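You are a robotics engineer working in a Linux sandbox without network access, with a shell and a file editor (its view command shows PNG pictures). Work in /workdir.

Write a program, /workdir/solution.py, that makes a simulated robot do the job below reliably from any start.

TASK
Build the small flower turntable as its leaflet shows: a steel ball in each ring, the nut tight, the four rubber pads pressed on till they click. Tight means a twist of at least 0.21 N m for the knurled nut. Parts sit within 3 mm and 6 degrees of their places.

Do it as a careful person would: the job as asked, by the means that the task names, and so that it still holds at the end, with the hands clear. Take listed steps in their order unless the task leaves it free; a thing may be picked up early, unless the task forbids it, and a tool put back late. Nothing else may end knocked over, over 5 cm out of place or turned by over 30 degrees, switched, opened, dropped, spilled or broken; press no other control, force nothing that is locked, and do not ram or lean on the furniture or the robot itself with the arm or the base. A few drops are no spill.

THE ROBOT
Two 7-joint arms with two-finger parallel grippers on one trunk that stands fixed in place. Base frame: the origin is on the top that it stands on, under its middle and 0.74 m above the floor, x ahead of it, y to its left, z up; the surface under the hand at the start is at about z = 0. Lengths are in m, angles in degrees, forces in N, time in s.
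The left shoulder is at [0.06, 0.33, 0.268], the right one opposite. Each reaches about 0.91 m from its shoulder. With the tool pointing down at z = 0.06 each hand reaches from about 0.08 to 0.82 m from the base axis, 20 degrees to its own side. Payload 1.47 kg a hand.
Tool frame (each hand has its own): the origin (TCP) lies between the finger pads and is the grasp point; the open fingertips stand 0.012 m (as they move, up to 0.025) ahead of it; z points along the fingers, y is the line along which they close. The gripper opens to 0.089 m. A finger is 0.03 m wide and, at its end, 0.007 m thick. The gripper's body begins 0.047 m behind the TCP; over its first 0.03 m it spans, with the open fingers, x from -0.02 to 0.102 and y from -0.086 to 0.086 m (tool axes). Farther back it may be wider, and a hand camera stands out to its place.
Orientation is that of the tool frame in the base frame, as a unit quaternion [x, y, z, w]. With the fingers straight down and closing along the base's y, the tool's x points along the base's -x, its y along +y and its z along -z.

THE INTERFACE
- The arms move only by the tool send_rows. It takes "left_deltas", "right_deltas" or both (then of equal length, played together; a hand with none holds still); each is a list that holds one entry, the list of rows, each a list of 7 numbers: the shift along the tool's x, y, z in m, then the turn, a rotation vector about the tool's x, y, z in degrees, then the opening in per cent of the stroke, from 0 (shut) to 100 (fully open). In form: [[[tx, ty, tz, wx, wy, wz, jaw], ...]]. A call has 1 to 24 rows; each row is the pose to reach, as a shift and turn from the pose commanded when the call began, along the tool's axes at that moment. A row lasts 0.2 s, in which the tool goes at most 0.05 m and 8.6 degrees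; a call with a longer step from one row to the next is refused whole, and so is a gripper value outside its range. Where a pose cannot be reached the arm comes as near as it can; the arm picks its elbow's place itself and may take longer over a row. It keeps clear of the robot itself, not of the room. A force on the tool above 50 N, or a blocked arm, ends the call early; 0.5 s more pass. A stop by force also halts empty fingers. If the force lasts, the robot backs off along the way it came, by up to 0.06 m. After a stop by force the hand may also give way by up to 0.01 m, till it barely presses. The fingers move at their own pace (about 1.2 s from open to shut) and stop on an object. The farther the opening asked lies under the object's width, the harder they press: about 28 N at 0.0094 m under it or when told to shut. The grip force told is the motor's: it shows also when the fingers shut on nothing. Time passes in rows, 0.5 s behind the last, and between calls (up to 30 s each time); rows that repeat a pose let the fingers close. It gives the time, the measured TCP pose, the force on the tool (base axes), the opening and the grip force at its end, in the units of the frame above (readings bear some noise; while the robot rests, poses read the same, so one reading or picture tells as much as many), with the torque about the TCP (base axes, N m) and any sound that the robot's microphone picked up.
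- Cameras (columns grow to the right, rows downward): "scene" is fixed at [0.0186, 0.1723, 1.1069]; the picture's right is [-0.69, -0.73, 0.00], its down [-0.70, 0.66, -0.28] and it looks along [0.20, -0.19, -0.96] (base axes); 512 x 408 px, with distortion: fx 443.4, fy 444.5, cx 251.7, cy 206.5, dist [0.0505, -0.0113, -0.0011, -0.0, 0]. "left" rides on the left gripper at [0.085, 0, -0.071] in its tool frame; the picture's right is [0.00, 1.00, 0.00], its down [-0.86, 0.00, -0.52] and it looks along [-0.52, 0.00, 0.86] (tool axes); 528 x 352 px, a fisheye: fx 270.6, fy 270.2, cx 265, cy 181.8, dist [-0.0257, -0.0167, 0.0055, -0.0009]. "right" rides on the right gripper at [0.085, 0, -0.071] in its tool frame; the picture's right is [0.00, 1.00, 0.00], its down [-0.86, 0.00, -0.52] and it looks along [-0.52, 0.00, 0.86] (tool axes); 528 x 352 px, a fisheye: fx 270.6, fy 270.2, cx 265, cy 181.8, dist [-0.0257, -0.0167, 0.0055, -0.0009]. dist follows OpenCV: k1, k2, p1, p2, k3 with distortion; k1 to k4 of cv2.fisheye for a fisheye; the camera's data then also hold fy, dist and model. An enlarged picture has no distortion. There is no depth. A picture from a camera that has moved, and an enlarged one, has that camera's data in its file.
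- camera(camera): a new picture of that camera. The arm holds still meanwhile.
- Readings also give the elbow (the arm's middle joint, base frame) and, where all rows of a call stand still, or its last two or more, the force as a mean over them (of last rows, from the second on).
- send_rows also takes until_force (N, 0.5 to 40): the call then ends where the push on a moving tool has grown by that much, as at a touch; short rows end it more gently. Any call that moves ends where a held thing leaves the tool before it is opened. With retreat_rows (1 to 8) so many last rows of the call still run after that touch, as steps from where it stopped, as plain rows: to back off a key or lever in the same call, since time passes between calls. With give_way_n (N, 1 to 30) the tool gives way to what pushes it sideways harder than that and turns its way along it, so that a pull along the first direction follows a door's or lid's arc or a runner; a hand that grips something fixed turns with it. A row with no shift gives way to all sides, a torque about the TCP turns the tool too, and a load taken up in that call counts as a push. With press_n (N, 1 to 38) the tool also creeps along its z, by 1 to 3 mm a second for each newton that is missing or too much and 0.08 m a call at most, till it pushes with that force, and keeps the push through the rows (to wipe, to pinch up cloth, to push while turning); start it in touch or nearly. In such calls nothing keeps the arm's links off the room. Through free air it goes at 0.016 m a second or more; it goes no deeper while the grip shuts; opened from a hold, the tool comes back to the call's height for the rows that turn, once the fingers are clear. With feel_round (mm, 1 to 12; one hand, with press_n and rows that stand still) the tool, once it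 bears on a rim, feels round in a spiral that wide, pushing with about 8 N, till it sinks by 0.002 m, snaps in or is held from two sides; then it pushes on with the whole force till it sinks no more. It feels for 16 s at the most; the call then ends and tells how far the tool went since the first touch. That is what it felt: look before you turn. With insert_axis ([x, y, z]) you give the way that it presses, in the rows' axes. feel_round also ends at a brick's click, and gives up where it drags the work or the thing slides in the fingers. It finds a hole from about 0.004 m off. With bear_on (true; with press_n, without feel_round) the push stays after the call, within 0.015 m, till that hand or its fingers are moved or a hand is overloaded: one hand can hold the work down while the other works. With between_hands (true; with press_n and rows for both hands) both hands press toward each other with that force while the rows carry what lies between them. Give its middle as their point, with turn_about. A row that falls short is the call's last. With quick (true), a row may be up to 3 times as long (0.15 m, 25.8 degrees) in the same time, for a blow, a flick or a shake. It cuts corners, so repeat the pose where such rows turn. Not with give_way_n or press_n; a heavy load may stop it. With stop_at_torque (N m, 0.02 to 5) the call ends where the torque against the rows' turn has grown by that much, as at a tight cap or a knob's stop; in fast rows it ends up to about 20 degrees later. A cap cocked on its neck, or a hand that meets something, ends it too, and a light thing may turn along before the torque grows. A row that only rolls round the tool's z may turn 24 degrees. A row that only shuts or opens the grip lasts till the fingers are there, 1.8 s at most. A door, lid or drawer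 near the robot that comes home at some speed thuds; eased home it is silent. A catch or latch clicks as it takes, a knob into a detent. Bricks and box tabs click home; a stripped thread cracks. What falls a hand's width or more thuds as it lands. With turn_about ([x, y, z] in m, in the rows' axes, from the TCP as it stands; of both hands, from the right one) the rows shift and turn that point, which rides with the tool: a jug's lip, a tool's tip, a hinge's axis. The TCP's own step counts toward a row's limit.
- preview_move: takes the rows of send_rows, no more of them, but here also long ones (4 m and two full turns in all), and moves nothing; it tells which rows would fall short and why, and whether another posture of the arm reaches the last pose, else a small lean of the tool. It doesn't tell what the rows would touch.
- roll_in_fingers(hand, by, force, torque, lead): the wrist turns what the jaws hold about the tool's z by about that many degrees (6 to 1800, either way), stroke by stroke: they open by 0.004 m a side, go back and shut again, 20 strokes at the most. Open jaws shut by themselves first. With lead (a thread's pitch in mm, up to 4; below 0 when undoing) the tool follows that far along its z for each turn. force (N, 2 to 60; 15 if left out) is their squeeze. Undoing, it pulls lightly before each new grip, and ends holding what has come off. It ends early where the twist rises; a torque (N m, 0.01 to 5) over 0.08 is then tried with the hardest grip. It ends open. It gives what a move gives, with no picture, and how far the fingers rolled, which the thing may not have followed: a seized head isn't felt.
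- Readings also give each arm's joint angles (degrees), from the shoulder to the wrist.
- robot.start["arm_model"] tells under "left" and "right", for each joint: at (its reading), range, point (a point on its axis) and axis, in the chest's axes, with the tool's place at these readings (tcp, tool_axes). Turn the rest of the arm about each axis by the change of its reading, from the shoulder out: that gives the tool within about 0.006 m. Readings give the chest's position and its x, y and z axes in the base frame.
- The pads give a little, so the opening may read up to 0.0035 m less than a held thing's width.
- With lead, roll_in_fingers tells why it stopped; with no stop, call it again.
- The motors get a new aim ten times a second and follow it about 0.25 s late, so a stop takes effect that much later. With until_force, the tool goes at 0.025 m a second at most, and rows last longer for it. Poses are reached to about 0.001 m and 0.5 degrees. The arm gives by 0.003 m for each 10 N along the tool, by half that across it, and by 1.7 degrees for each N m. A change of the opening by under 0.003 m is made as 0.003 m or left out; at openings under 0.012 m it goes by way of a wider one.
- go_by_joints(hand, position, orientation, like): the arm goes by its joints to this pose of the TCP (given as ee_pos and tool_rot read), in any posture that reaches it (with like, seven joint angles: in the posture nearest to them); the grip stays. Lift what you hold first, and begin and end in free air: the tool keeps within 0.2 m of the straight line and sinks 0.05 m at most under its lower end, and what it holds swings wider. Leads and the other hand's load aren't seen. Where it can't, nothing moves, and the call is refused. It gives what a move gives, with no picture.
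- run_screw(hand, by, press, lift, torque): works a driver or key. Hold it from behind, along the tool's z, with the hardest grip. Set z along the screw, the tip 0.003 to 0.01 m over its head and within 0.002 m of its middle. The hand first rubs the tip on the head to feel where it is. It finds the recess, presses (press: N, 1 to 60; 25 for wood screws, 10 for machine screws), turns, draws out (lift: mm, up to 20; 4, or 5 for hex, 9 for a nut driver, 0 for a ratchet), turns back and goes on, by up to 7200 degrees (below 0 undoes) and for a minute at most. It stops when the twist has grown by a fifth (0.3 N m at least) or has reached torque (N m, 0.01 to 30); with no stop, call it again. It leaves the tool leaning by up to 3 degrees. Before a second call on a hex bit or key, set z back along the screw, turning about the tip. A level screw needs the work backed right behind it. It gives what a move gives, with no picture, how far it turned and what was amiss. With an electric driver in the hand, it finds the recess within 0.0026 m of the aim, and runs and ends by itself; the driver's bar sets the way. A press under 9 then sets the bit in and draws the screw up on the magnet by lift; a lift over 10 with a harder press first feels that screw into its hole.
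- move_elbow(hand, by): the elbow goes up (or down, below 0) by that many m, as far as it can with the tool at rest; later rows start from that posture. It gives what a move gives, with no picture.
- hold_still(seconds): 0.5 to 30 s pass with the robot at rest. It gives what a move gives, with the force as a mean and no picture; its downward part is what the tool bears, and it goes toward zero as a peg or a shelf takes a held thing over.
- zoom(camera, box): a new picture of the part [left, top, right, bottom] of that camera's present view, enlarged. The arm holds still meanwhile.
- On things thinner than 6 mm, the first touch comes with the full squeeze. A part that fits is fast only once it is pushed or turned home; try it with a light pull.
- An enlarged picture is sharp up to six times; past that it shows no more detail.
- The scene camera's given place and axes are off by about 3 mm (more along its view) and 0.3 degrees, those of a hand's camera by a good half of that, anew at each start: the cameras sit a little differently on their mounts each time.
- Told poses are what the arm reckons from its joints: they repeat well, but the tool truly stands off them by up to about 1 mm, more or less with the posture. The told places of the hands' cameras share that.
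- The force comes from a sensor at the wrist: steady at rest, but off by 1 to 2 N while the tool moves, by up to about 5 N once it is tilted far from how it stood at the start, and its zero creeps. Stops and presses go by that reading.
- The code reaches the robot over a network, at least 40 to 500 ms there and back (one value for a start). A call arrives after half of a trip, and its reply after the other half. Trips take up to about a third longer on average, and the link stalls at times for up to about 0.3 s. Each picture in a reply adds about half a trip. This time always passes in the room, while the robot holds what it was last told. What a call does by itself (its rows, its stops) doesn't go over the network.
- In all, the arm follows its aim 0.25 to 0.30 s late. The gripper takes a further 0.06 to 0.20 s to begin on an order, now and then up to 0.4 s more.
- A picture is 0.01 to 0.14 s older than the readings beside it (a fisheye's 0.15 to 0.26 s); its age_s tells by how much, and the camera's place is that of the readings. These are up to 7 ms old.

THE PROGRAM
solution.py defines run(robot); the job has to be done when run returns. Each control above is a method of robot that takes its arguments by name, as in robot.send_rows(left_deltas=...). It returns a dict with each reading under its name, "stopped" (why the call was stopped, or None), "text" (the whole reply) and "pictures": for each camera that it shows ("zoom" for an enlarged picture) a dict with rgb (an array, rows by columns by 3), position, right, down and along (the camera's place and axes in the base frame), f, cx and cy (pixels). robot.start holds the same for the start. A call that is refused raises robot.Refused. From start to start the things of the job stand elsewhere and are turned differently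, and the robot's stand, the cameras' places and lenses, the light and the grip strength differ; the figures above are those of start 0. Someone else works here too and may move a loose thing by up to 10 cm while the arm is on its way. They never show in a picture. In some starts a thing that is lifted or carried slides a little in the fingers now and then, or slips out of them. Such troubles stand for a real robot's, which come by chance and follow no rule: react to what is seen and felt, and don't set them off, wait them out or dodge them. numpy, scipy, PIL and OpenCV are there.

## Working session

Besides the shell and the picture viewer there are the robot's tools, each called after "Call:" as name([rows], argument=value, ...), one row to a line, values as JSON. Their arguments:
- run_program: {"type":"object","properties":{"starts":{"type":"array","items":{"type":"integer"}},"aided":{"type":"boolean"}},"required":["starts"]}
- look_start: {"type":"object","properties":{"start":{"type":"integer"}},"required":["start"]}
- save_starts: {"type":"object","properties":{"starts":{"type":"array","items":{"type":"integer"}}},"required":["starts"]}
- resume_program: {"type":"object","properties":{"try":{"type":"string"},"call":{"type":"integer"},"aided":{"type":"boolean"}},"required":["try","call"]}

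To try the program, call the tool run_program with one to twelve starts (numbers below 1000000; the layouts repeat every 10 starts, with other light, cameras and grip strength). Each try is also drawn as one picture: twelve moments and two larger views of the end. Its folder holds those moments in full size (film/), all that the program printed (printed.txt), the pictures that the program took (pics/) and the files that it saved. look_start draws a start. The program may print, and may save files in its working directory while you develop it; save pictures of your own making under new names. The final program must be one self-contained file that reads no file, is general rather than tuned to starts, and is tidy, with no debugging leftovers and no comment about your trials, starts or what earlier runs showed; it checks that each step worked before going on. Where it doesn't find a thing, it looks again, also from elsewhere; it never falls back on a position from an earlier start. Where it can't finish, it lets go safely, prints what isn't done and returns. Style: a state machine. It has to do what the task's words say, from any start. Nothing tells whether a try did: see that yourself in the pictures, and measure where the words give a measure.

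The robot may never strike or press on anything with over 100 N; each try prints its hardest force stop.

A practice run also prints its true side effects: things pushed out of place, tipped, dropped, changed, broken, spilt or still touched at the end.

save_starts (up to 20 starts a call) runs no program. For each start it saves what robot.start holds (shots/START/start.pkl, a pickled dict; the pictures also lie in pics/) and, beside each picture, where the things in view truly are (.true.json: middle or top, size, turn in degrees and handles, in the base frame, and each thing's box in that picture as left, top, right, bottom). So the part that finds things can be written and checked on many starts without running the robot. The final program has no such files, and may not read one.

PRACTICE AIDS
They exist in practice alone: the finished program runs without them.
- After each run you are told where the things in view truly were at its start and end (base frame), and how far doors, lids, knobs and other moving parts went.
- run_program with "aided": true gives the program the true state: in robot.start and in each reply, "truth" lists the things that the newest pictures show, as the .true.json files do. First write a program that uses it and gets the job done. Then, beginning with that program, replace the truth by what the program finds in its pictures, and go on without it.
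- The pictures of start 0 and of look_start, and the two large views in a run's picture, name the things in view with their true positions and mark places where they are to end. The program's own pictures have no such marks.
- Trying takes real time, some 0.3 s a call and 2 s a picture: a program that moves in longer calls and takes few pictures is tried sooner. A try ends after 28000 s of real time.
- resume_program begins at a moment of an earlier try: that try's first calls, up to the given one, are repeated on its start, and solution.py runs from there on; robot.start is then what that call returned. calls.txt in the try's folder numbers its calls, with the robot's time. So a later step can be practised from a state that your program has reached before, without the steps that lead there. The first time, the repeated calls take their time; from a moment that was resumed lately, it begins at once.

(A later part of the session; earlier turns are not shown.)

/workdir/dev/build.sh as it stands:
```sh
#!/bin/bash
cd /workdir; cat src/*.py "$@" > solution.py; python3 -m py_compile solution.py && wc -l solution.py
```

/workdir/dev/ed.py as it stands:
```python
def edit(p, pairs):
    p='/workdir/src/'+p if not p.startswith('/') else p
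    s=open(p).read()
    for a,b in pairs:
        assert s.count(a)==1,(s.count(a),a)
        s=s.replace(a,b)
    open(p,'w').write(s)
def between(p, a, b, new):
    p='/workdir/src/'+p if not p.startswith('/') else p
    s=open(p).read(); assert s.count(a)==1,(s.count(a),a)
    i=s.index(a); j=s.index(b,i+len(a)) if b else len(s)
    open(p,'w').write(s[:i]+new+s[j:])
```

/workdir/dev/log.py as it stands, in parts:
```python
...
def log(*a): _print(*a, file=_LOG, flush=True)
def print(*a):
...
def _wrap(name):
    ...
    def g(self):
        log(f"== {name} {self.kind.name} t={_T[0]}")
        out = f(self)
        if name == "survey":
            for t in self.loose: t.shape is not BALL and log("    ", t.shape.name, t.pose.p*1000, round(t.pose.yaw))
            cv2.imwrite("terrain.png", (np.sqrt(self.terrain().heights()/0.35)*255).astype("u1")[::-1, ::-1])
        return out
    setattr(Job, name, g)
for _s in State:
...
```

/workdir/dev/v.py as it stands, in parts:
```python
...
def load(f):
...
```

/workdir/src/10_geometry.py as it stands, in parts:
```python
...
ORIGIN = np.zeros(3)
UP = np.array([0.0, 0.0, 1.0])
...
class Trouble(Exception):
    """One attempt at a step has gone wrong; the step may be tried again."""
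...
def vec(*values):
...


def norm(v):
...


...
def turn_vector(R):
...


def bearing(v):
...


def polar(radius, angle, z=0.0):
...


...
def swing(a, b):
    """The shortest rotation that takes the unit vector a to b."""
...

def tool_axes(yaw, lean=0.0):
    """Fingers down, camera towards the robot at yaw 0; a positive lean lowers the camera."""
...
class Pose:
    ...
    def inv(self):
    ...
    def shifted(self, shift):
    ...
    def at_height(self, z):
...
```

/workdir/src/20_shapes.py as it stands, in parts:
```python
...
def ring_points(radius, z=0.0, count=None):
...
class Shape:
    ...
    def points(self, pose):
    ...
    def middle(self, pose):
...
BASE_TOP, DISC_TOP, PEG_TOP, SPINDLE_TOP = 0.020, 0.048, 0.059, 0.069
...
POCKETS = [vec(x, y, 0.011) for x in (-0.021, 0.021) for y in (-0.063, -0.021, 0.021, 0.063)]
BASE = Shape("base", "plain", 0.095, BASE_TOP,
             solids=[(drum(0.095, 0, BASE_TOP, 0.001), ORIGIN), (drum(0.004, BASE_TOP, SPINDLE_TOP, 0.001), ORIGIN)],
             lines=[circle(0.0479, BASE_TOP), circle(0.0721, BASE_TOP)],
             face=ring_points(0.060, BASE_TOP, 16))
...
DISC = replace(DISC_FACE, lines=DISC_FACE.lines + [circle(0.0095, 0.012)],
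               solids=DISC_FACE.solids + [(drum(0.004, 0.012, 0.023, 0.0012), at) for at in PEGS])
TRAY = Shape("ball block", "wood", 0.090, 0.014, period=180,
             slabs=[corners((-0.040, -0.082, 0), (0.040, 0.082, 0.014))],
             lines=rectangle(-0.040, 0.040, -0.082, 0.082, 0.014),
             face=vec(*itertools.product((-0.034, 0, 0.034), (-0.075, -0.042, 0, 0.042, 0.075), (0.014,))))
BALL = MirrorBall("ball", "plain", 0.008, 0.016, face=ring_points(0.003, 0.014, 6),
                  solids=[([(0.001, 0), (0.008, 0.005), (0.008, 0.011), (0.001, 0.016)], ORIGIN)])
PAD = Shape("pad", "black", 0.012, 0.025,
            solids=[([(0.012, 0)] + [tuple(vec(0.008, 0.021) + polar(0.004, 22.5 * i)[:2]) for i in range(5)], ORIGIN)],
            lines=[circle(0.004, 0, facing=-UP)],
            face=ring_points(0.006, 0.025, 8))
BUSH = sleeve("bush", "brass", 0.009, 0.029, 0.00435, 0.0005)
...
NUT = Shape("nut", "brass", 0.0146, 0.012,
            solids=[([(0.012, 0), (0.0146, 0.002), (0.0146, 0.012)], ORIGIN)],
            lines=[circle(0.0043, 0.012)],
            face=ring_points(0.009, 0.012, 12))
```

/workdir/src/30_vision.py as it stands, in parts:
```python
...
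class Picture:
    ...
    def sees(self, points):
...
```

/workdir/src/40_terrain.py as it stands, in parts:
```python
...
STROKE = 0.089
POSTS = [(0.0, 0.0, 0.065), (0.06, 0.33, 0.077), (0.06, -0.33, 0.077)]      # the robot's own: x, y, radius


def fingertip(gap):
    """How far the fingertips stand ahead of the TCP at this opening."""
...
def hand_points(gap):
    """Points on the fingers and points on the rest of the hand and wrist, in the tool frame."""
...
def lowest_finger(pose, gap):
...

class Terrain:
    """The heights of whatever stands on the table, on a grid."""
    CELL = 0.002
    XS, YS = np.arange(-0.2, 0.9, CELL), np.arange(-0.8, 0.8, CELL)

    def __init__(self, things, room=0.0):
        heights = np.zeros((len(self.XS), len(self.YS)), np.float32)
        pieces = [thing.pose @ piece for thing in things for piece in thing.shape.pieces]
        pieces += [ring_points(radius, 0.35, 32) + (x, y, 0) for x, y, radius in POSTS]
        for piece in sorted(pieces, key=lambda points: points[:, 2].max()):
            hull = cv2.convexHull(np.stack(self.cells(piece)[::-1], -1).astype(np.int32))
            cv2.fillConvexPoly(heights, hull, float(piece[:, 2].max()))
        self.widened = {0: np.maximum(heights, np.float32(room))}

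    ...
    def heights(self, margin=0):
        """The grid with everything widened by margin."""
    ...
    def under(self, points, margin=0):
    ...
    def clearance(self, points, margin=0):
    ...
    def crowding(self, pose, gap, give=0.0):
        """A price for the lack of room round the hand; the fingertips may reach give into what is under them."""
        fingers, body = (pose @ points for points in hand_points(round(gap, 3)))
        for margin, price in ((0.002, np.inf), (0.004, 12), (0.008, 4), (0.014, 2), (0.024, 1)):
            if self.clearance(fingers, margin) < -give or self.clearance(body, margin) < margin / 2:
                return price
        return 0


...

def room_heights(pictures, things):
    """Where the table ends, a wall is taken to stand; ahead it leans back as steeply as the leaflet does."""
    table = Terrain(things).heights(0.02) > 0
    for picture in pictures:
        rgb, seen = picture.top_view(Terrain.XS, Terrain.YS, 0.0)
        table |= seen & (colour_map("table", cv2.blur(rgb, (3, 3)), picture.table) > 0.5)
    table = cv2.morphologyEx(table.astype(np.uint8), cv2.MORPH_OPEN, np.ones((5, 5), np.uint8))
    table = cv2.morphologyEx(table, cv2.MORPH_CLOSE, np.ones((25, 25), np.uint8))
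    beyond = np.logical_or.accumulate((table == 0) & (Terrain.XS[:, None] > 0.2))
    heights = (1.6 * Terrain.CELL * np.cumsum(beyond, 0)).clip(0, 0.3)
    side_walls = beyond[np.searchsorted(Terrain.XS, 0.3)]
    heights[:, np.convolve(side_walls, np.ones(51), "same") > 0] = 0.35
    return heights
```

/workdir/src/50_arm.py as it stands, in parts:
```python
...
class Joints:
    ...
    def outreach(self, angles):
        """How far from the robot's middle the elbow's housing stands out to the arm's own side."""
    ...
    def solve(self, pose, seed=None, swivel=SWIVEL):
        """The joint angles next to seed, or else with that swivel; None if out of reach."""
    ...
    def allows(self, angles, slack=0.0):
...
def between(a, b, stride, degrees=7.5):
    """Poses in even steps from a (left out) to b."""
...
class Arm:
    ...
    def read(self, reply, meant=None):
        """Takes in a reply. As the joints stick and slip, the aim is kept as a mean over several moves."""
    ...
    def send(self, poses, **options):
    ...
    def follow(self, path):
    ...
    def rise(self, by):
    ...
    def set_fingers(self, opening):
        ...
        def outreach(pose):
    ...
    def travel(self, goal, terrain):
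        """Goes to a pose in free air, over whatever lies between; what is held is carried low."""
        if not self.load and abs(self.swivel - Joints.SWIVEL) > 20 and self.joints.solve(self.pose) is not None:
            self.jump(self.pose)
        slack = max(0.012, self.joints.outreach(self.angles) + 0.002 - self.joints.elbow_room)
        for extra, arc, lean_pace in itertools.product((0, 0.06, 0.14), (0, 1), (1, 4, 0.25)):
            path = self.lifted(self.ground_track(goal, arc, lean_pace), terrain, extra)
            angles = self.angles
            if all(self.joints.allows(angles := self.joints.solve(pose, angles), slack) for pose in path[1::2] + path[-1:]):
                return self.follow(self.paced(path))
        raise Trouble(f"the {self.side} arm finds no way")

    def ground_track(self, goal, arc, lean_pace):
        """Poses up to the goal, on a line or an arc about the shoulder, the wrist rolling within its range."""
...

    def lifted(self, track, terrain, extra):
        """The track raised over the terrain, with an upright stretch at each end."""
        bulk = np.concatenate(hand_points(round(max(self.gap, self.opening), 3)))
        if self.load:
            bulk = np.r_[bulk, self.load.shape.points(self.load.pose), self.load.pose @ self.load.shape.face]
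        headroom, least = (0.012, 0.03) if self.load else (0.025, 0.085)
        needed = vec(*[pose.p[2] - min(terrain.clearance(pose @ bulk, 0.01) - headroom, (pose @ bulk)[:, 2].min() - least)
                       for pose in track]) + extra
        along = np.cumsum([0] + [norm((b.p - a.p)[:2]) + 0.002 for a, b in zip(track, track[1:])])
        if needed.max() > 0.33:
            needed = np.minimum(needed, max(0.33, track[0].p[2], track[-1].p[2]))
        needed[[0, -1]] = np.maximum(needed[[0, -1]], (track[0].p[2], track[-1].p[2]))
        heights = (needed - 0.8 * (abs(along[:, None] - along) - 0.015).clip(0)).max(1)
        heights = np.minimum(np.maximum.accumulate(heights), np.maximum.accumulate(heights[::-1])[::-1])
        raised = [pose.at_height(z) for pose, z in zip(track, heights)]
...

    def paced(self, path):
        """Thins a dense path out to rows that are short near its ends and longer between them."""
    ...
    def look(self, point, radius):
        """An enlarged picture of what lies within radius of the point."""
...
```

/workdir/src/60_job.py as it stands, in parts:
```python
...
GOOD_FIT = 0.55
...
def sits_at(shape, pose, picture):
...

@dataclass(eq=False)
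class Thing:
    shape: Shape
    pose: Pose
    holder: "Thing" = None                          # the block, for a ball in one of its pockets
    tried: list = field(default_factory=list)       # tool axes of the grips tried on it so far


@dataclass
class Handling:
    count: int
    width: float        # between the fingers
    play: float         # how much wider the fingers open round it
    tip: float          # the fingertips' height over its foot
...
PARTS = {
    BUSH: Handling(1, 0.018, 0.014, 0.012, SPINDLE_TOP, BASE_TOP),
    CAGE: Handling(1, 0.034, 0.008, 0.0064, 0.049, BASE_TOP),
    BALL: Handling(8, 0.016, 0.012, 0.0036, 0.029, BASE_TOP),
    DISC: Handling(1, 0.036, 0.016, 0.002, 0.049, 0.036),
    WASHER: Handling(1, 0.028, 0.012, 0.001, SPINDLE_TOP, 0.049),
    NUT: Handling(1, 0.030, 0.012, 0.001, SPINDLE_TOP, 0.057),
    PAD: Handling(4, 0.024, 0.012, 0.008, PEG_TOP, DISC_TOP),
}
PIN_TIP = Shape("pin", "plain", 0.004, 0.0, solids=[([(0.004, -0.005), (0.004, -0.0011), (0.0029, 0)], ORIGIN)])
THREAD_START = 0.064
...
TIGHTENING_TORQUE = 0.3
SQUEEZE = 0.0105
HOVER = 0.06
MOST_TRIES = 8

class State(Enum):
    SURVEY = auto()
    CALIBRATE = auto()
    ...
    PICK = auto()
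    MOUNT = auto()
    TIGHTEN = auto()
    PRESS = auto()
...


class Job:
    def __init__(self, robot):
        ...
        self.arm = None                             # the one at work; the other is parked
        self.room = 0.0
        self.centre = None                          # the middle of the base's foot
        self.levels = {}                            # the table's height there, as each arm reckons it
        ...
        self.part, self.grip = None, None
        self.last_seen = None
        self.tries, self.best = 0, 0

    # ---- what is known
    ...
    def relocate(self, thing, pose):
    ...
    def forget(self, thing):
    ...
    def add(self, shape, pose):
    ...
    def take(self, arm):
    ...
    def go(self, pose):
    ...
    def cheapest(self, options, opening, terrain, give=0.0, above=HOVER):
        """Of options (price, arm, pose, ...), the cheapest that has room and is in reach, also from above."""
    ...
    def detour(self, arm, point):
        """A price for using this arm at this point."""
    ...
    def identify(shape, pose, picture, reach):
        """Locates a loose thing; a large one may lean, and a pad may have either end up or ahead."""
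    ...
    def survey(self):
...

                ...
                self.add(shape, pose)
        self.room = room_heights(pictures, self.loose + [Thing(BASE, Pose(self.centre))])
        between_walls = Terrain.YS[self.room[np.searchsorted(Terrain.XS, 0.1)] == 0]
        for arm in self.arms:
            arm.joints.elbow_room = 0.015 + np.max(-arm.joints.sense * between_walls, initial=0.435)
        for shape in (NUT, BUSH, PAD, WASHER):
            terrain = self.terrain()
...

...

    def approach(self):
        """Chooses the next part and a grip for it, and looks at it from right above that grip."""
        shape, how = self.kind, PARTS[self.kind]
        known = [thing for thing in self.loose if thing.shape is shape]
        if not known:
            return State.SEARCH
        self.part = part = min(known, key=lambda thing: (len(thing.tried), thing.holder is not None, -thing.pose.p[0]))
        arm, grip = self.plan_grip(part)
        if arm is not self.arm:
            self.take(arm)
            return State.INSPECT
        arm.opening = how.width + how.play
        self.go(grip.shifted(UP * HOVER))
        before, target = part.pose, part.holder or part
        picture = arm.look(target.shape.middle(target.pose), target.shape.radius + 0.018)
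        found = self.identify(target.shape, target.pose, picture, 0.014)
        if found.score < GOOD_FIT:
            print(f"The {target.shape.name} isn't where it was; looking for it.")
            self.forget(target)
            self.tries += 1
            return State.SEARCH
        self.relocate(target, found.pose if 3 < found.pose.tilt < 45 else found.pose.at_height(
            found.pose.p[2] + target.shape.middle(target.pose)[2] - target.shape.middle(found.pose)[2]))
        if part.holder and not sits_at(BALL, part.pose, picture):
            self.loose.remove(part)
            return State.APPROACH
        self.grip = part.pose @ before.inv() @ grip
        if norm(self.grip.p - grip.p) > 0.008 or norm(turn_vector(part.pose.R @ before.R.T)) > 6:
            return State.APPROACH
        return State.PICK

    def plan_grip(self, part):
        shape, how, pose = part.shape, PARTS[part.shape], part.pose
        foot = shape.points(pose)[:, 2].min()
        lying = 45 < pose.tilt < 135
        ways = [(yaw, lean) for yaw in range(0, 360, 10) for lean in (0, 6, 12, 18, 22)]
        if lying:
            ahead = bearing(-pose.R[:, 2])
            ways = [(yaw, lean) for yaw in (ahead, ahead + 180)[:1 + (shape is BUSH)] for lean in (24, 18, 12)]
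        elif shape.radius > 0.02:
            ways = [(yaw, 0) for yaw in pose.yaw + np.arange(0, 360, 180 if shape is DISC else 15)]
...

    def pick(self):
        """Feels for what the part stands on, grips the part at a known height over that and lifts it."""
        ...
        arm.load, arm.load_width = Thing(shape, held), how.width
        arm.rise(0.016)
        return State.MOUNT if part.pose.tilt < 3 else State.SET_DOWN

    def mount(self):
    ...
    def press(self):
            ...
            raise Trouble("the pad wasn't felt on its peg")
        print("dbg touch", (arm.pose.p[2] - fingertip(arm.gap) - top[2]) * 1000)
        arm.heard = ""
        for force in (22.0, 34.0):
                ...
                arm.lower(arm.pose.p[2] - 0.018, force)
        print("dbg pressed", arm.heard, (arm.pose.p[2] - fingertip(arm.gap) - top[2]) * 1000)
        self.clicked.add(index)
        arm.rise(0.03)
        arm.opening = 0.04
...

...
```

```bash
cd /workdir
cat > /tmp/e.py <<'E'
exec(open('/workdir/dev/ed.py').read())
edit('40_terrain.py',[
("""POSTS = [(0.0, 0.0, 0.065), (0.06, 0.33, 0.077), (0.06, -0.33, 0.077)]      # the robot's own: x, y, radius
""","""POSTS = [(0.0, 0.0, -0.01, 0.065),                  # the robot's own: x, y, from what height on, radius
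         (0.06, 0.33, -0.01, 0.077), (0.06, 0.33, 0.19, 0.12),
         (0.06, -0.33, -0.01, 0.077), (0.06, -0.33, 0.19, 0.12)]
SILL = 0.05                                         # how far something may stand out from a wall
"""),
("""class Terrain:
""",'''@dataclass
class Room:
    heights: np.ndarray = 0.0
    walls: tuple = (-0.8, 0.8)      # the y of the right and of the left one

    def leeway(self, points):
        """How far the points keep from the robot's posts and from the side walls."""
        gaps = [norm(points[points[:, 2] > z, :2] - (x, y)) - radius for x, y, z, radius in POSTS]
        return np.concatenate(gaps + [points[:, 1] - self.walls[0] - SILL, self.walls[1] - SILL - points[:, 1]]).min()


class Terrain:
'''),
("""    def __init__(self, things, room=0.0):
""","""    def __init__(self, things, room=Room()):
        self.room = room
"""),
("ring_points(radius, 0.35, 32) + (x, y, 0) for x, y, radius in POSTS]","ring_points(0.065, 0.02, 32) + (x, y, 0) for x, y, *_ in POSTS]"),
("np.float32(room))}","np.float32(room.heights))}"),
("""        for margin, price in ((0.002, np.inf), (0.004, 12), (0.008, 4), (0.014, 2), (0.024, 1)):
            if self.clearance(fingers, margin) < -give or self.clearance(body, margin) < margin / 2:
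""","""        leeway = self.room.leeway(np.r_[fingers, body])
        for margin, price in ((0.002, np.inf), (0.004, 12), (0.008, 4), (0.014, 2), (0.024, 1)):
            if leeway < 2 * margin or self.clearance(fingers, margin) < -give or self.clearance(body, margin) < margin / 2:
"""),
("def room_heights(pictures, things):","def map_room(pictures, things):"),
("""    side_walls = beyond[np.searchsorted(Terrain.XS, 0.3)]
    heights[:, np.convolve(side_walls, np.ones(51), "same") > 0] = 0.35
    return heights
""","""    beside = beyond[np.searchsorted(Terrain.XS, 0.3)] & (abs(Terrain.YS) > 0.42)
    heights[:, beside] = 0.04
    edges = Terrain.YS[beside]
    return Room(heights, (edges[edges < 0].max(initial=-0.8), edges[edges > 0].min(initial=0.8)))
"""),
])
edit('50_arm.py',[
("""        slack = max(0.012, self.joints.outreach(self.angles) + 0.002 - self.joints.elbow_room)
        for extra, arc, lean_pace in itertools.product((0, 0.06, 0.14), (0, 1), (1, 4, 0.25)):
            path = self.lifted(self.ground_track(goal, arc, lean_pace), terrain, extra)
            angles = self.angles
            if all(self.joints.allows(angles := self.joints.solve(pose, angles), slack) for pose in path[1::2] + path[-1:]):
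                return self.follow(self.paced(path))
""","""        bulk = np.concatenate(hand_points(round(max(self.gap, self.opening), 3)))
        if self.load:
            bulk = np.r_[bulk, self.load.shape.points(self.load.pose), self.load.pose @ self.load.shape.face]
        slack = max(0.012, self.joints.outreach(self.angles) + 0.002 - self.joints.elbow_room)
        leeway = min(0.003, *(terrain.room.leeway(end @ bulk) - 0.001 for end in (self.pose, goal)))
        for extra, arc, lean_pace in itertools.product((0, 0.06, 0.14), (0, 1), (1, 4, 0.25)):
            path = self.lifted(self.ground_track(goal, arc, lean_pace), bulk, terrain, extra)
            angles = self.angles
            if all(self.joints.allows(angles := self.joints.solve(pose, angles), slack)
                   and terrain.room.leeway(pose @ bulk) > leeway for pose in path[1::2] + path[-1:]):
                return self.follow(self.paced(path))
"""),
("def lifted(self, track, terrain, extra):","def lifted(self, track, bulk, terrain, extra):"),
("""        bulk = np.concatenate(hand_points(round(max(self.gap, self.opening), 3)))
        if self.load:
            bulk = np.r_[bulk, self.load.shape.points(self.load.pose), self.load.pose @ self.load.shape.face]
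        headroom""","        headroom"),
("""        if needed.max() > 0.33:
            needed = np.minimum(needed, max(0.33, track[0].p[2], track[-1].p[2]))
""",""),
])
edit('60_job.py',[
("""    PAD: Handling(4, 0.024, 0.012, 0.008, PEG_TOP, DISC_TOP),
""","""    PAD: Handling(4, 0.024, 0.012, 0.008, PEG_TOP, DISC_TOP),
    TRAY: Handling(0, 0.080, 0.009, 0.002, 0.0, 0.0),
"""),
("SQUEEZE = 0.0105\n","SQUEEZE = 0.0105\nTRAY_SLIDE = 0.038\n"),
("    MOUNT = auto()\n","    SLIDE = auto()\n    MOUNT = auto()\n"),
("        self.room = 0.0\n","        self.room = Room()\n"),
("        self.last_seen = None\n","        self.last_seen = None\n        self.tray_slid = False\n"),
("""        self.room = room_heights(pictures, self.loose + [Thing(BASE, Pose(self.centre))])
        between_walls = Terrain.YS[self.room[np.searchsorted(Terrain.XS, 0.1)] == 0]
        for arm in self.arms:
            arm.joints.elbow_room = 0.015 + np.max(-arm.joints.sense * between_walls, initial=0.435)
""","""        self.room = map_room(pictures, self.loose + [Thing(BASE, Pose(self.centre))])
        for arm, wall in zip(self.arms, self.room.walls):
            arm.joints.elbow_room = max(0.45, abs(wall) - 0.035)
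"""),
])
between('60_job.py','    def approach(self):','    def pick(self):','''    def approach(self):
        """Chooses the next part and a grip for it, and looks at it from right above that grip."""
        known = [thing for thing in self.loose if thing.shape is self.kind]
        if not known:
            return State.SEARCH
        part = min(known, key=lambda thing: (len(thing.tried), thing.holder is not None, self.room.leeway(thing.pose.p[None])))
        try:
            arm, grip = self.plan_grip(part)
        except Trouble:
            if not part.holder or self.tray_slid:
                raise
            part = part.holder
            arm, grip = self.plan_grip(part)
        if arm is not self.arm:
            self.take(arm)
            return State.INSPECT
        arm.opening = PARTS[part.shape].width + PARTS[part.shape].play
        part.tried.append(grip.R)
        self.go(grip.shifted(UP * HOVER))
        part.tried.pop()
        before = part.pose
        if not self.look_at(part.holder or part):
            self.tries += 1
            return State.SEARCH
        self.part, self.grip = part, part.pose @ before.inv() @ grip
        moved = norm(self.grip.p - grip.p) > 0.008 or norm(turn_vector(part.pose.R @ before.R.T)) > 6
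        return State.PICK if part in self.loose and not moved else State.APPROACH

    def look_at(self, thing):
        """Corrects a thing's place by a close picture, or forgets the thing if it has gone."""
        shape = thing.shape
        picture = self.arm.look(shape.middle(thing.pose), shape.radius + 0.018)
        found = self.identify(shape, thing.pose, picture, 0.014)
        if found.score < GOOD_FIT:
            print(f"The {shape.name} isn't where it was; looking for it.")
            self.forget(thing)
            return False
        if not 3 < found.pose.tilt < 45:
            found.pose.p[2] += shape.middle(thing.pose)[2] - shape.middle(found.pose)[2]
        self.relocate(thing, found.pose)
        for ball in [other for other in self.loose if other.holder is thing]:
            if picture.sees(BALL.points(ball.pose)).all() and not sits_at(BALL, ball.pose, picture):
                self.loose.remove(ball)
        return True

    def plan_grip(self, part):
        shape, how, pose = part.shape, PARTS[part.shape], part.pose
        foot = shape.points(pose)[:, 2].min()
        lying = 45 < pose.tilt < 135
        yaws, leans, offsets = range(0, 360, 10), (0, 6, 12, 18, 24), [ORIGIN]
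        if lying:
            yaws, leans = bearing(-pose.R[:, 2]) + np.arange(0, 360, 180 if shape is BUSH else 360), (24, 18, 12)
        elif shape is TRAY:
            yaws, offsets = pose.yaw + vec(90, 270), np.outer((-0.05, 0, 0.05), pose.R[:, 1])
        elif shape.radius > 0.02:
            yaws, leans = pose.yaw + np.arange(0, 360, 180 if shape is DISC else 15), (0,)
        options = []
        for yaw, lean, offset in itertools.product(yaws, leans, offsets):
            R = tool_axes(yaw, lean)
            between_fingers = vec(-0.003 if lying else min(lean / 1500, 0.01), 0, fingertip(how.width) - 0.004)
            grip = Pose(shape.middle(pose) + offset - R @ between_fingers, R)
            grip.p[2] += foot + (0.001 if lying else how.tip) - lowest_finger(grip, how.width)
            if 3 < pose.tilt < 45:
                R = swing(UP, pose.R[:, 2]) @ R
                grip = Pose(pose @ (UP * how.tip) - R @ (UP * fingertip(how.width)), R)
            price = (24 - lean if lying or pose.tilt > 135 else lean) / 2
            price += sum(3 for earlier in part.tried if norm(turn_vector(R @ earlier.T)) < 25)
            options += [(price + self.detour(arm, grip.p), arm, grip) for arm in self.arms]
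        return self.cheapest(options, how.width + how.play, self.terrain(part), 0.001)

''')
edit('60_job.py',[
("""        arm.rise(0.016)
        return State.MOUNT if part.pose.tilt < 3 else State.SET_DOWN
""",'''        if shape is TRAY:
            return State.SLIDE
        arm.rise(0.016)
        askew = part.pose.tilt > 3 or (shape is NUT and grip.tilt < 178)
        return State.SET_DOWN if askew else State.MOUNT

    def slide(self):
        """Slides the ball block a little, away from what keeps the hand from its balls."""
        arm, held = self.arm, self.arm.load.pose
        arm.load, self.tray_slid = None, True
        terrain = self.terrain()
        goals = [arm.aim.shifted(polar(TRAY_SLIDE, angle, 0.001)) for angle in range(0, 360, 15)]
        options = [(-500 * self.room.leeway(goal @ held @ POCKETS), arm, goal)
                   for goal in goals if terrain.under(goal @ held @ TRAY.face, 0.014).max() == 0]
        arm.send(between(arm.aim, self.cheapest(options, STROKE, terrain)[1], 0.003), until_force=12)
        self.add(TRAY, (arm.pose @ held).at_height(0.0))
        arm.set_fingers(STROKE)
        arm.rise(0.04)
        return State.APPROACH
'''),
("""        print("dbg touch", (arm.pose.p[2] - fingertip(arm.gap) - top[2]) * 1000)
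""",""),
("""        print("dbg pressed", arm.heard, (arm.pose.p[2] - fingertip(arm.gap) - top[2]) * 1000)
        self.clicked.add(index)
""","""        if "snap" not in arm.heard and arm.pose.p[2] - fingertip(arm.gap) > top[2] + 0.0006:
            raise Trouble("the pad doesn't click")
        self.clicked.add(index)
"""),
])
E
python3 /tmp/e.py; dev/build.sh dev/log.py
```

```text
1524 solution.py
```

```bash
cd /workdir; python3 - <<'E'
exec(open('/workdir/dev/ed.py').read())
edit('/workdir/dev/log.py',[("""        return out
""","""            import pickle; pickle.dump(dict(centre=self.centre, heights=self.room.heights, walls=self.room.walls, loose=[(t.shape.name, t.pose.p, t.pose.R) for t in self.loose if t.shape is not BALL]), open(f"survey{_T[0]:.0f}.pkl", "wb")); log("    walls", self.room.walls)
        return out
""")])
E
dev/build.sh dev/log.py
```

```text
1525 solution.py
```

Call:
run_program(starts=[30,21,22,33,26,27])

```text
start 30: the program ran to its end; ended at 581 s after 342 calls; force stops 0; side effects: none; picture: runs/023_start30/film.png
truly, at the start (base frame, m): green spindle base middle [0.258, 0.118, 0.035], turned -81.0 degrees; brass bush middle [0.428, 0.004, 0.015], turned -106.0 degrees; ball cage middle [0.259, -0.103, 0.005], turned -79.0 degrees; steel ball middle [0.149, -0.256, 0.019], turned -95.0 degrees; steel ball middle [0.191, -0.26, 0.019], turned -95.0 degrees; steel ball middle [0.233, -0.263, 0.019], turned -95.0 degrees; steel ball middle [0.275, -0.267, 0.019], turned -95.0 degrees; steel ball middle [0.146, -0.298, 0.019], turned -95.0 degrees; steel ball middle [0.188, -0.302, 0.019], turned -95.0 degrees; steel ball middle [0.229, -0.305, 0.019], turned -95.0 degrees; steel ball middle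 [0.271, -0.309, 0.019], turned -95.0 degrees; plywood disc middle [0.265, 0.382, 0.012], turned -100.0 degrees; thick washer middle [0.422, -0.065, 0.004], turned -100.0 degrees; knurled nut middle [0.429, -0.149, 0.006], turned -58.0 degrees; rubber pad middle [0.402, 0.201, 0.013], turned -77.0 degrees; rubber pad middle [0.446, 0.329, 0.013], turned -95.0 degrees
truly, at the end (base frame, m): green spindle base middle [0.183, 0.177, 0.035], turned -80.0 degrees; brass bush middle [0.428, 0.004, 0.015], turned -106.0 degrees; ball cage middle [0.259, -0.103, 0.005], turned -79.0 degrees; steel ball middle [0.149, -0.256, 0.019], turned -95.0 degrees; steel ball middle [0.191, -0.26, 0.019], turned -95.0 degrees; steel ball middle [0.233, -0.263, 0.019], turned -95.0 degrees; steel ball middle [0.275, -0.267, 0.019], turned -95.0 degrees; steel ball middle [0.146, -0.298, 0.019], turned -95.0 degrees; steel ball middle [0.188, -0.302, 0.019], turned -95.0 degrees; steel ball middle [0.229, -0.305, 0.019], turned -95.0 degrees; steel ball middle [0.271, -0.309, 0.019], turned -95.0 degrees; plywood disc middle [0.265, 0.382, 0.012], turned -100.0 degrees; thick washer middle [0.422, -0.065, 0.004], turned -100.0 degrees; knurled nut middle [0.429, -0.149, 0.006], turned -58.0 degrees; rubber pad middle [0.402, 0.201, 0.013], turned -77.0 degrees; rubber pad middle [0.446, 0.329, 0.013], turned -95.0 degrees
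CALIBRATE: the base is nowhere to be seen.
CALIBRATE: the base is nowhere to be seen.
CALIBRATE: the base is nowhere to be seen.
CALIBRATE: go_by_joints was refused: it found no way there; nothing moved.
CALIBRATE: go_by_joints was refused: it found no way there; nothing moved.
CALIBRATE: go_by_joints was refused: it found no way there; nothing moved.
CALIBRATE: go_by_joints was refused: it found no way there; nothing moved.
CALIBRATE: go_by_joints was refused: it found no way there; nothing moved.
CALIBRATE: go_by_joints was refused: it found no way there; nothing moved.
Not done: bush (1 to go), cage (1 to go), ball (8 to go), disc (1 to go), washer (1 to go), nut (1 to go), pad (4 to go), tightening the nut, pressing the pads home.

start 21: the program ran to its end; ended at 981 s after 463 calls; force stops 0; side effects: none; picture: runs/023_start21/film.png
truly, at the start (base frame, m): green spindle base middle [0.243, 0.013, 0.035], turned -86.0 degrees; brass bush middle [0.4, -0.14, 0.015], turned -107.0 degrees; ball cage middle [0.204, -0.203, 0.005], turned -87.0 degrees; steel ball middle [0.243, -0.326, 0.019], turned -118.0 degrees; steel ball middle [0.281, -0.346, 0.019], turned -118.0 degrees; steel ball middle [0.318, -0.365, 0.019], turned -118.0 degrees; steel ball middle [0.355, -0.384, 0.019], turned -118.0 degrees; steel ball middle [0.224, -0.363, 0.019], turned -118.0 degrees; steel ball middle [0.261, -0.383, 0.019], turned -118.0 degrees; steel ball middle [0.298, -0.402, 0.019], turned -118.0 degrees; steel ball middle [0.336, -0.422, 0.019], turned -118.0 degrees; plywood disc middle [0.23, 0.264, 0.012], turned -93.0 degrees; thick washer middle [0.329, -0.164, 0.004], turned -106.0 degrees; knurled nut middle [0.437, -0.228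, 0.006], turned -65.0 degrees; rubber pad middle [0.385, 0.173, 0.013], turned -68.0 degrees; rubber pad middle [0.402, 0.236, 0.013], turned -91.0 degrees
truly, at the end (base frame, m): green spindle base middle [0.242, 0.011, 0.035], turned -85.0 degrees; brass bush middle [0.242, 0.012, 0.034], turned -99.0 degrees; ball cage middle [0.243, 0.011, 0.025], turned -65.0 degrees; steel ball middle [0.223, -0.045, 0.028], turned -52.0 degrees; steel ball middle [0.298, 0.037, 0.028], turned -88.0 degrees; steel ball middle [0.268, -0.043, 0.028], turned -73.0 degrees; steel ball middle [0.189, -0.015, 0.028], turned -70.0 degrees; steel ball middle [0.218, 0.066, 0.028], turned -142.0 degrees; steel ball middle [0.186, 0.032, 0.028], turned -60.0 degrees; steel ball middle [0.299, -0.009, 0.028], turned -49.0 degrees; steel ball middle [0.264, 0.068, 0.028], turned -39.0 degrees; plywood disc middle [0.242, 0.012, 0.047], turned -109.0 degrees; thick washer middle [0.242, 0.012, 0.053], turned -70.0 degrees; knurled nut middle [0.242, 0.011, 0.063], turned -48.0 degrees; rubber pad middle [0.182, -0.017, 0.061], turned 45.0 degrees; rubber pad middle [0.27, -0.048, 0.061], turned -109.0 degrees
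APPROACH: the right arm finds no way.
APPROACH: there is no room or reach for the hand.
APPROACH: there is no room or reach for the hand.
APPROACH: there is no room or reach for the hand.
The turntable is built.

start 22: the program ran to its end; ended at 948 s after 463 calls; force stops 0; side effects: none; picture: runs/023_start22/film.png
truly, at the start (base frame, m): green spindle base middle [0.311, -0.052, 0.035], turned -88.0 degrees; brass bush middle [0.478, -0.138, 0.015], turned -96.0 degrees; ball cage middle [0.3, -0.25, 0.005], turned -86.0 degrees; steel ball middle [0.295, -0.376, 0.019], turned -130.0 degrees; steel ball middle [0.327, -0.402, 0.019], turned -130.0 degrees; steel ball middle [0.36, -0.429, 0.019], turned -130.0 degrees; steel ball middle [0.392, -0.456, 0.019], turned -130.0 degrees; steel ball middle [0.268, -0.408, 0.019], turned -130.0 degrees; steel ball middle [0.3, -0.435, 0.019], turned -130.0 degrees; steel ball middle [0.333, -0.462, 0.019], turned -130.0 degrees; steel ball middle [0.365, -0.488, 0.019], turned -130.0 degrees; plywood disc middle [0.301, 0.227, 0.012], turned -104.0 degrees; thick washer middle [0.478, -0.179, 0.004], turned -91.0 degrees; knurled nut middle [0.482, -0.303, 0.006], turned -106.0 degrees; rubber pad middle [0.464, 0.024, 0.013], turned -112.0 degrees; rubber pad middle [0.48, 0.189, 0.013], turned -91.0 degrees
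truly, at the end (base frame, m): green spindle base middle [0.308, -0.055, 0.035], turned -87.0 degrees; ball cage middle [0.31, -0.055, 0.025], turned -58.0 degrees; plywood disc middle [0.309, -0.055, 0.047], turned -149.0 degrees; knurled nut middle [0.308, -0.055, 0.063], turned 161.0 degrees; rubber pad middle [0.464, 0.024, 0.013], turned -112.0 degrees; rubber pad middle [0.245, -0.039, 0.061], turned -135.0 degrees; rubber pad middle [0.536, 0.151, 0.013], turned -118.0 degrees; rubber pad middle [0.373, -0.07, 0.061], turned -121.0 degrees; potted bay middle [0.344, -0.647, 0.253], turned 0.0 degrees
PICK: the washer slipped out of the fingers.
The pad isn't where it was; looking for it.
The pad isn't where it was; looking for it.
The pad isn't where it was; looking for it.
The pad isn't where it was; looking for it.
The pad isn't where it was; looking for it.
The pad isn't where it was; looking for it.
The pad isn't where it was; looking for it.
The pad isn't where it was; looking for it.
The pad isn't where it was; looking for it.
The pad isn't where it was; looking for it.
The pad isn't where it was; looking for it.
The pad isn't where it was; looking for it.
Not done: pad (2 to go), pressing the pads home.

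start 33: the program ran to its end; ended at 838 s after 413 calls; force stops 0; side effects: none; picture: runs/023_start33/film.png
truly, at the start (base frame, m): green spindle base middle [0.244, 0.066, 0.035], turned -98.0 degrees; brass bush middle [0.389, -0.062, 0.015], turned -69.0 degrees; ball cage middle [0.159, -0.139, 0.005], turned -82.0 degrees; steel ball middle [0.209, -0.354, 0.019], turned -61.0 degrees; steel ball middle [0.245, -0.334, 0.019], turned -61.0 degrees; steel ball middle [0.282, -0.313, 0.019], turned -61.0 degrees; steel ball middle [0.319, -0.293, 0.019], turned -61.0 degrees; steel ball middle [0.229, -0.391, 0.019], turned -61.0 degrees; steel ball middle [0.266, -0.371, 0.019], turned -61.0 degrees; steel ball middle [0.302, -0.35, 0.019], turned -61.0 degrees; steel ball middle [0.339, -0.33, 0.019], turned -61.0 degrees; plywood disc middle [0.234, 0.31, 0.012], turned -85.0 degrees; thick washer middle [0.329, -0.2, 0.004], turned -79.0 degrees; knurled nut middle [0.383, -0.193, 0.006], turned -65.0 degrees; rubber pad middle [0.454, 0.203, 0.013], turned -66.0 degrees; rubber pad middle [0.379, 0.225, 0.013], turned -126.0 degrees
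truly, at the end (base frame, m): green spindle base middle [0.243, 0.066, 0.035], turned -98.0 degrees; brass bush middle [0.243, 0.066, 0.035], turned 81.0 degrees; ball cage middle [0.244, 0.066, 0.025], turned -74.0 degrees; plywood disc middle [0.244, 0.067, 0.047], turned -74.0 degrees; thick washer middle [0.244, 0.066, 0.053], turned -47.0 degrees; knurled nut middle [0.243, 0.066, 0.063], turned 42.0 degrees; rubber pad middle [0.212, 0.009, 0.061], turned -96.0 degrees; rubber pad middle [0.275, 0.125, 0.061], turned -151.0 degrees; rubber pad middle [0.186, 0.098, 0.061], turned -166.0 degrees; rubber pad middle [0.301, 0.035, 0.061], turned -86.0 degrees; potted bay middle [0.294, -0.547, 0.253], turned 0.0 degrees; bay pot middle [0.3, -0.558, 0.138], turned 0.0 degrees
The turntable is built.

start 26: the program ran to its end; ended at 1028 s after 441 calls; force stops 0; side effects: none; picture: runs/023_start26/film.png
truly, at the start (base frame, m): green spindle base middle [0.289, -0.042, 0.035], turned -91.0 degrees; brass bush middle [0.431, -0.156, 0.015], turned -82.0 degrees; ball cage middle [0.289, -0.255, 0.005], turned -87.0 degrees; steel ball middle [0.259, -0.452, 0.019], turned -56.0 degrees; steel ball middle [0.294, -0.429, 0.019], turned -56.0 degrees; steel ball middle [0.329, -0.406, 0.019], turned -56.0 degrees; steel ball middle [0.364, -0.383, 0.019], turned -56.0 degrees; steel ball middle [0.282, -0.487, 0.019], turned -56.0 degrees; steel ball middle [0.317, -0.464, 0.019], turned -56.0 degrees; steel ball middle [0.352, -0.441, 0.019], turned -56.0 degrees; steel ball middle [0.387, -0.418, 0.019], turned -56.0 degrees; plywood disc middle [0.275, 0.192, 0.012], turned -73.0 degrees; thick washer middle [0.417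, -0.215, 0.004], turned -75.0 degrees; knurled nut middle [0.462, -0.284, 0.006], turned -75.0 degrees; rubber pad middle [0.459, 0.096, 0.013], turned -51.0 degrees; rubber pad middle [0.521, 0.179, 0.013], turned -65.0 degrees
truly, at the end (base frame, m): green spindle base middle [0.287, -0.045, 0.035], turned -91.0 degrees; ball cage middle [0.288, -0.045, 0.025], turned -60.0 degrees; plywood disc middle [0.287, -0.045, 0.047], turned -106.0 degrees; thick washer middle [0.288, -0.045, 0.053], turned -45.0 degrees; knurled nut middle [0.287, -0.045, 0.063], turned 144.0 degrees; rubber pad middle [0.255, 0.013, 0.061], turned -96.0 degrees; rubber pad middle [0.229, -0.077, 0.061], turned -110.0 degrees; rubber pad middle [0.345, -0.013, 0.061], turned -148.0 degrees; rubber pad middle [0.319, -0.103, 0.061], turned -158.0 degrees; potted bay middle [0.344, -0.647, 0.253], turned 0.0 degrees
PICK: the fingers didn't close on the bush.
The bush isn't where it was; looking for it.
The turntable is built.

start 27: the program ran to its end; ended at 264 s after 140 calls; force stops 0; side effects: none; picture: runs/023_start27/film.png
truly, at the start (base frame, m): green spindle base middle [0.337, -0.051, 0.035], turned -89.0 degrees; brass bush middle [0.464, -0.084, 0.015], turned -116.0 degrees; ball cage middle [0.213, -0.251, 0.005], turned -99.0 degrees; steel ball middle [0.247, -0.383, 0.019], turned -101.0 degrees; steel ball middle [0.288, -0.391, 0.019], turned -101.0 degrees; steel ball middle [0.33, -0.4, 0.019], turned -101.0 degrees; steel ball middle [0.371, -0.408, 0.019], turned -101.0 degrees; steel ball middle [0.239, -0.424, 0.019], turned -101.0 degrees; steel ball middle [0.28, -0.433, 0.019], turned -101.0 degrees; steel ball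 middle [0.321, -0.441, 0.019], turned -101.0 degrees; steel ball middle [0.362, -0.449, 0.019], turned -101.0 degrees; plywood disc middle [0.3, 0.204, 0.012], turned -88.0 degrees; thick washer middle [0.397, -0.199, 0.004], turned -105.0 degrees; knurled nut middle [0.441, -0.323, 0.006], turned -121.0 degrees; rubber pad middle [0.472, 0.057, 0.013], turned -100.0 degrees; rubber pad middle [0.454, 0.188, 0.013], turned -128.0 degrees
truly, at the end (base frame, m): green spindle base middle [0.337, -0.051, 0.035], turned -89.0 degrees; brass bush middle [0.337, -0.051, 0.035], turned -99.0 degrees; ball cage middle [0.213, -0.251, 0.005], turned -99.0 degrees; steel ball middle [0.247, -0.383, 0.019], turned -101.0 degrees; steel ball middle [0.288, -0.391, 0.019], turned -101.0 degrees; steel ball middle [0.33, -0.4, 0.019], turned -101.0 degrees; steel ball middle [0.371, -0.408, 0.019], turned -101.0 degrees; steel ball middle [0.239, -0.424, 0.019], turned -101.0 degrees; steel ball middle [0.28, -0.433, 0.019], turned -101.0 degrees; steel ball middle [0.321, -0.441, 0.019], turned -101.0 degrees; steel ball middle [0.362, -0.449, 0.019], turned -101.0 degrees; plywood disc middle [0.3, 0.204, 0.012], turned -88.0 degrees; thick washer middle [0.397, -0.199, 0.004], turned -105.0 degrees; knurled nut middle [0.441, -0.323, 0.006], turned -121.0 degrees; rubber pad middle [0.472, 0.057, 0.013], turned -100.0 degrees; rubber pad middle [0.454, 0.188, 0.013], turned -128.0 degrees
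APPROACH: there is no room or reach for the hand.
APPROACH: there is no room or reach for the hand.
APPROACH: there is no room or reach for the hand.
APPROACH: there is no room or reach for the hand.
APPROACH: there is no room or reach for the hand.
APPROACH: there is no room or reach for the hand.
APPROACH: there is no room or reach for the hand.
APPROACH: there is no room or reach for the hand.
APPROACH: there is no room or reach for the hand.
Not done: cage (1 to go), ball (8 to go), disc (1 to go), washer (1 to go), nut (1 to go), pad (4 to go), tightening the nut, pressing the pads home.
```

```bash
cd /workdir; grep -v glint runs/023_start30/log.txt | cut -c1-170 | sed -n '17,75p'
```

```text
    24.6 l go_by n=0  p=[300.  329.6 519.7] gap=88.7 F=[-0.1, 0.0, 0.0] sw=-28 q4,7=[95, -98] out=0.388  
     cage [ 261. -102.    0.] 8
     disc [267. 381.   0.] 80
     ball block [ 213. -282.    0.] 85
     nut [ 430.5 -147.     0. ] 0
     bush [430.5   4.5   0. ] 0
     pad [405. 198.   0.] 0
     pad [541.5 337.5   0. ] 0
     pad [447. 327.   0.] 0
     pad [507.  433.5   0. ] 0
     washer [424.5 -64.5   0. ] 0
    walls (np.float64(-0.4959999999999998), np.float64(0.7020000000000013))
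== calibrate bush t=24.6
    52.1 l send_ n=16  p=[260.3 118.4 170. ] gap=88.7 F=[-0.2, -0.1, -0.2] sw=-36 q4,7=[154, -113] out=0.407  
    53.2 l hold_ n=0  p=[260.4 118.3 170.3] gap=88.7 F=[0.0, 0.1, 0.2] sw=-36 q4,7=[154, -113] out=0.408  
    fit#1 base score 0.89 at [260.48 117.86  -1.9 ] moved [ 1.48  0.86 -1.9 ] yaw -0.2 tilt 0.3
    54.9 l send_ n=4  p=[261.1 116.8 103.5] gap=39.9 F=[0.2, -0.2, 0.0] sw=-44 q4,7=[160, -112] out=0.394  
    59.6 l send_ n=20 {'until_force': 3.0} p=[261.3 117.2  44. ] gap=39.9 F=[-0.2, 0.6, 1.1] sw=-61 q4,7=[163, -109] out=0.375 stopped in row 20 (left hand): TOUCH; the c
    61.4 l send_ n=6  p=[260.4 117.7 114.1] gap=39.9 F=[0.1, 0.0, -0.2] sw=-41 q4,7=[160, -112] out=0.399  
    63.1 l send_ n=1  p=[260.5 117.6 113.9] gap=88.7 F=[0.0, 0.0, -0.1] sw=-41 q4,7=[160, -112] out=0.399  
    68.0 l go_by n=0  p=[260.4 117.7 115.6] gap=88.7 F=[0.1, 0.1, -0.1] sw=-26 q4,7=[160, 97] out=0.419  
    69.1 l hold_ n=0  p=[260.4 117.7 115.7] gap=88.7 F=[0.1, 0.4, -0.3] sw=-26 q4,7=[160, 96] out=0.419  
    fit#2 base score 0.07 at [248.3  137.76   0.09] moved [-0.18 -0.1  -0.52] yaw 4.4 tilt 0.9
    72.1 l send_ n=10  p=[227.7  62.3 330.8] gap=88.7 F=[0.2, 0.1, -1.1] sw=-30 q4,7=[124, 104] out=0.420  
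    73.0 l send_ n=1  p=[227.6  62.3 330.6] gap=88.7 F=[0.2, 0.3, -1.2] sw=-29 q4,7=[124, 104] out=0.420  
    fit#3 base score 0.52 at [182.3  176.52  -0.01] moved [-0.18 -0.34 -0.01] yaw -5.8 tilt 0.0
    79.0 l send_ n=24  p=[227.3  93.2 330.7] gap=88.7 F=[0.0, -0.4, -0.4] sw=33 q4,7=[143, 18] out=0.548  
    84.4 l send_ n=24  p=[227.5 123.8 330.9] gap=88.7 F=[-0.3, -0.2, 1.0] sw=96 q4,7=[139, -65] out=0.607  
    86.5 l send_ n=7  p=[227.  132.6 330.5] gap=88.7 F=[-0.3, 0.4, 0.9] sw=112 q4,7=[135, -87] out=0.602  
    87.3 l send_ n=1  p=[227.  132.7 330.5] gap=88.7 F=[-0.3, 0.3, 1.1] sw=112 q4,7=[134, -87] out=0.602  
    fit#4 base score 0.61 at [184.   175.23  -0.07] moved [-1.    0.23 -0.07] yaw 5.5 tilt 0.0
    90.3 l go_by n=0  p=[227.2 132.7 330.5] gap=88.7 F=[0.0, 0.1, 1.0] sw=-19 q4,7=[133, -130] out=0.424  
    92.5 l send_ n=8  p=[402.6 156.7 330.6] gap=88.7 F=[-0.2, 0.0, 1.1] sw=-36 q4,7=[118, -111] out=0.402  
    93.4 l send_ n=1  p=[402.6 156.6 330.3] gap=88.7 F=[-0.3, 0.0, 1.0] sw=-36 q4,7=[118, -111] out=0.402  
    fit#5 base score 0.10 at [213.54 171.85  -0.09] moved [-0.46 -0.15 -0.09] yaw 0.3 tilt 0.0
    96.4 l send_ n=9  p=[370.  365.  329.4] gap=88.7 F=[-0.3, -0.6, 0.5] sw=-33 q4,7=[128, -112] out=0.384  
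    97.2 l send_ n=1  p=[370.  364.9 329.6] gap=88.7 F=[-0.2, -0.4, 0.5] sw=-33 q4,7=[128, -112] out=0.384  
    fit#6 base score 0.10 at [213.6  173.2    0.92] moved [-0.4   0.2   0.92] yaw -0.2 tilt 0.0
    fit#7 base score 0.17 at [268.25 380.26   0.33] moved [0.25 0.26 0.33] yaw 1.0 tilt 0.0
   102.1 l send_ n=17  p=[234.2 -82.8 330.6] gap=88.7 F=[0.0, 0.4, 0.8] sw=-48 q4,7=[104, -111] out=0.382  
   102.9 l send_ n=1  p=[234.2 -82.7 330.7] gap=88.7 F=[-0.1, 0.5, 0.8] sw=-48 q4,7=[104, -111] out=0.382  
   104.4 l go_by n=0  p=[234.  -82.7 330.6] gap=88.7 F=[-0.1, 0.4, 1.0] sw=-32 q4,7=[104, -110] out=0.386  
   106.9 l send_ n=9  p=[426.7 -66.5 329.8] gap=88.7 F=[-0.1, 0.0, 1.1] sw=-20 q4,7=[80, -103] out=0.366  
   107.7 l send_ n=1  p=[426.4 -66.5 329.9] gap=88.7 F=[-0.4, 0.1, 1.1] sw=-20 q4,7=[80, -103] out=0.366  
   110.8 l send_ n=11  p=[582.6 157.  331.3] gap=88.7 F=[-0.2, -0.1, 0.7] sw=-25 q4,7=[77, -104] out=0.425  
   111.7 l send_ n=1  p=[582.4 156.6 331.2] gap=88.7 F=[-0.3, -0.1, 0.7] sw=-25 q4,7=[77, -104] out=0.425  
    fit#8 base score 0.12 at [636.17 242.4    0.13] moved [ 1.17 -0.6   0.13] yaw 1.2 tilt 0.0
    fit#9 base score 0.16 at [638.05  47.7    0.01] moved [-0.95  0.7   0.01] yaw 0.3 tilt 0.0
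   114.9 l send_ n=9  p=[549.8 366.1 331.2] gap=88.7 F=[-0.3, -0.4, 0.7] sw=-28 q4,7=[96, -102] out=0.448  
   115.8 l send_ n=1  p=[550.  365.7 331.1] gap=88.7 F=[-0.3, -0.3, 0.6] sw=-28 q4,7=[96, -102] out=0.448  
    fit#10 base score 0.20 at [604.74 147.46   0.62] moved [-0.26 -0.54  0.62] yaw -0.5 tilt 0.0
   119.8 l send_ n=14  p=[583.4 -44.1 331.9] gap=88.7 F=[-0.4, -0.1, 1.0] sw=-5 q4,7=[42, -82] out=0.332  
   120.7 l send_ n=1  p=[583.6 -44.1 330.9] gap=88.7 F=[-0.3, 0.0, 1.2] sw=-5 q4,7=[42, -82] out=0.332  
    fit#11 base score 0.14 at [ 633.01 -150.65   -0.02] moved [-0.99  0.35 -0.02] yaw -1.3 tilt 0.0
    fit#12 base score 0.08 at [636.09  15.06  -0.03] moved [ 0.09 -0.94 -0.03] yaw -2.1 tilt 0.0
   126.9 l send_ n=24  p=[424.7 194.6 329.9] gap=88.7 F=[0.0, -0.5, -0.9] sw=-23 q4,7=[131, 1] out=0.411  
   132.3 l send_ n=24  p=[291.9 392.3 332. ] gap=88.7 F=[0.2, 0.4, -0.4] sw=-67 q4,7=[138, 77] out=0.278  
   135.2 l send_ n=11  p=[233.8 482.6 331. ] gap=88.7 F=[0.2, 0.4, 0.6] sw=-94 q4,7=[134, 112] out=0.243  
   136.1 l send_ n=1  p=[233.8 482.5 330.9] gap=88.7 F=[0.1, 0.4, 0.4] sw=-94 q4,7=[134, 112] out=0.243  
```

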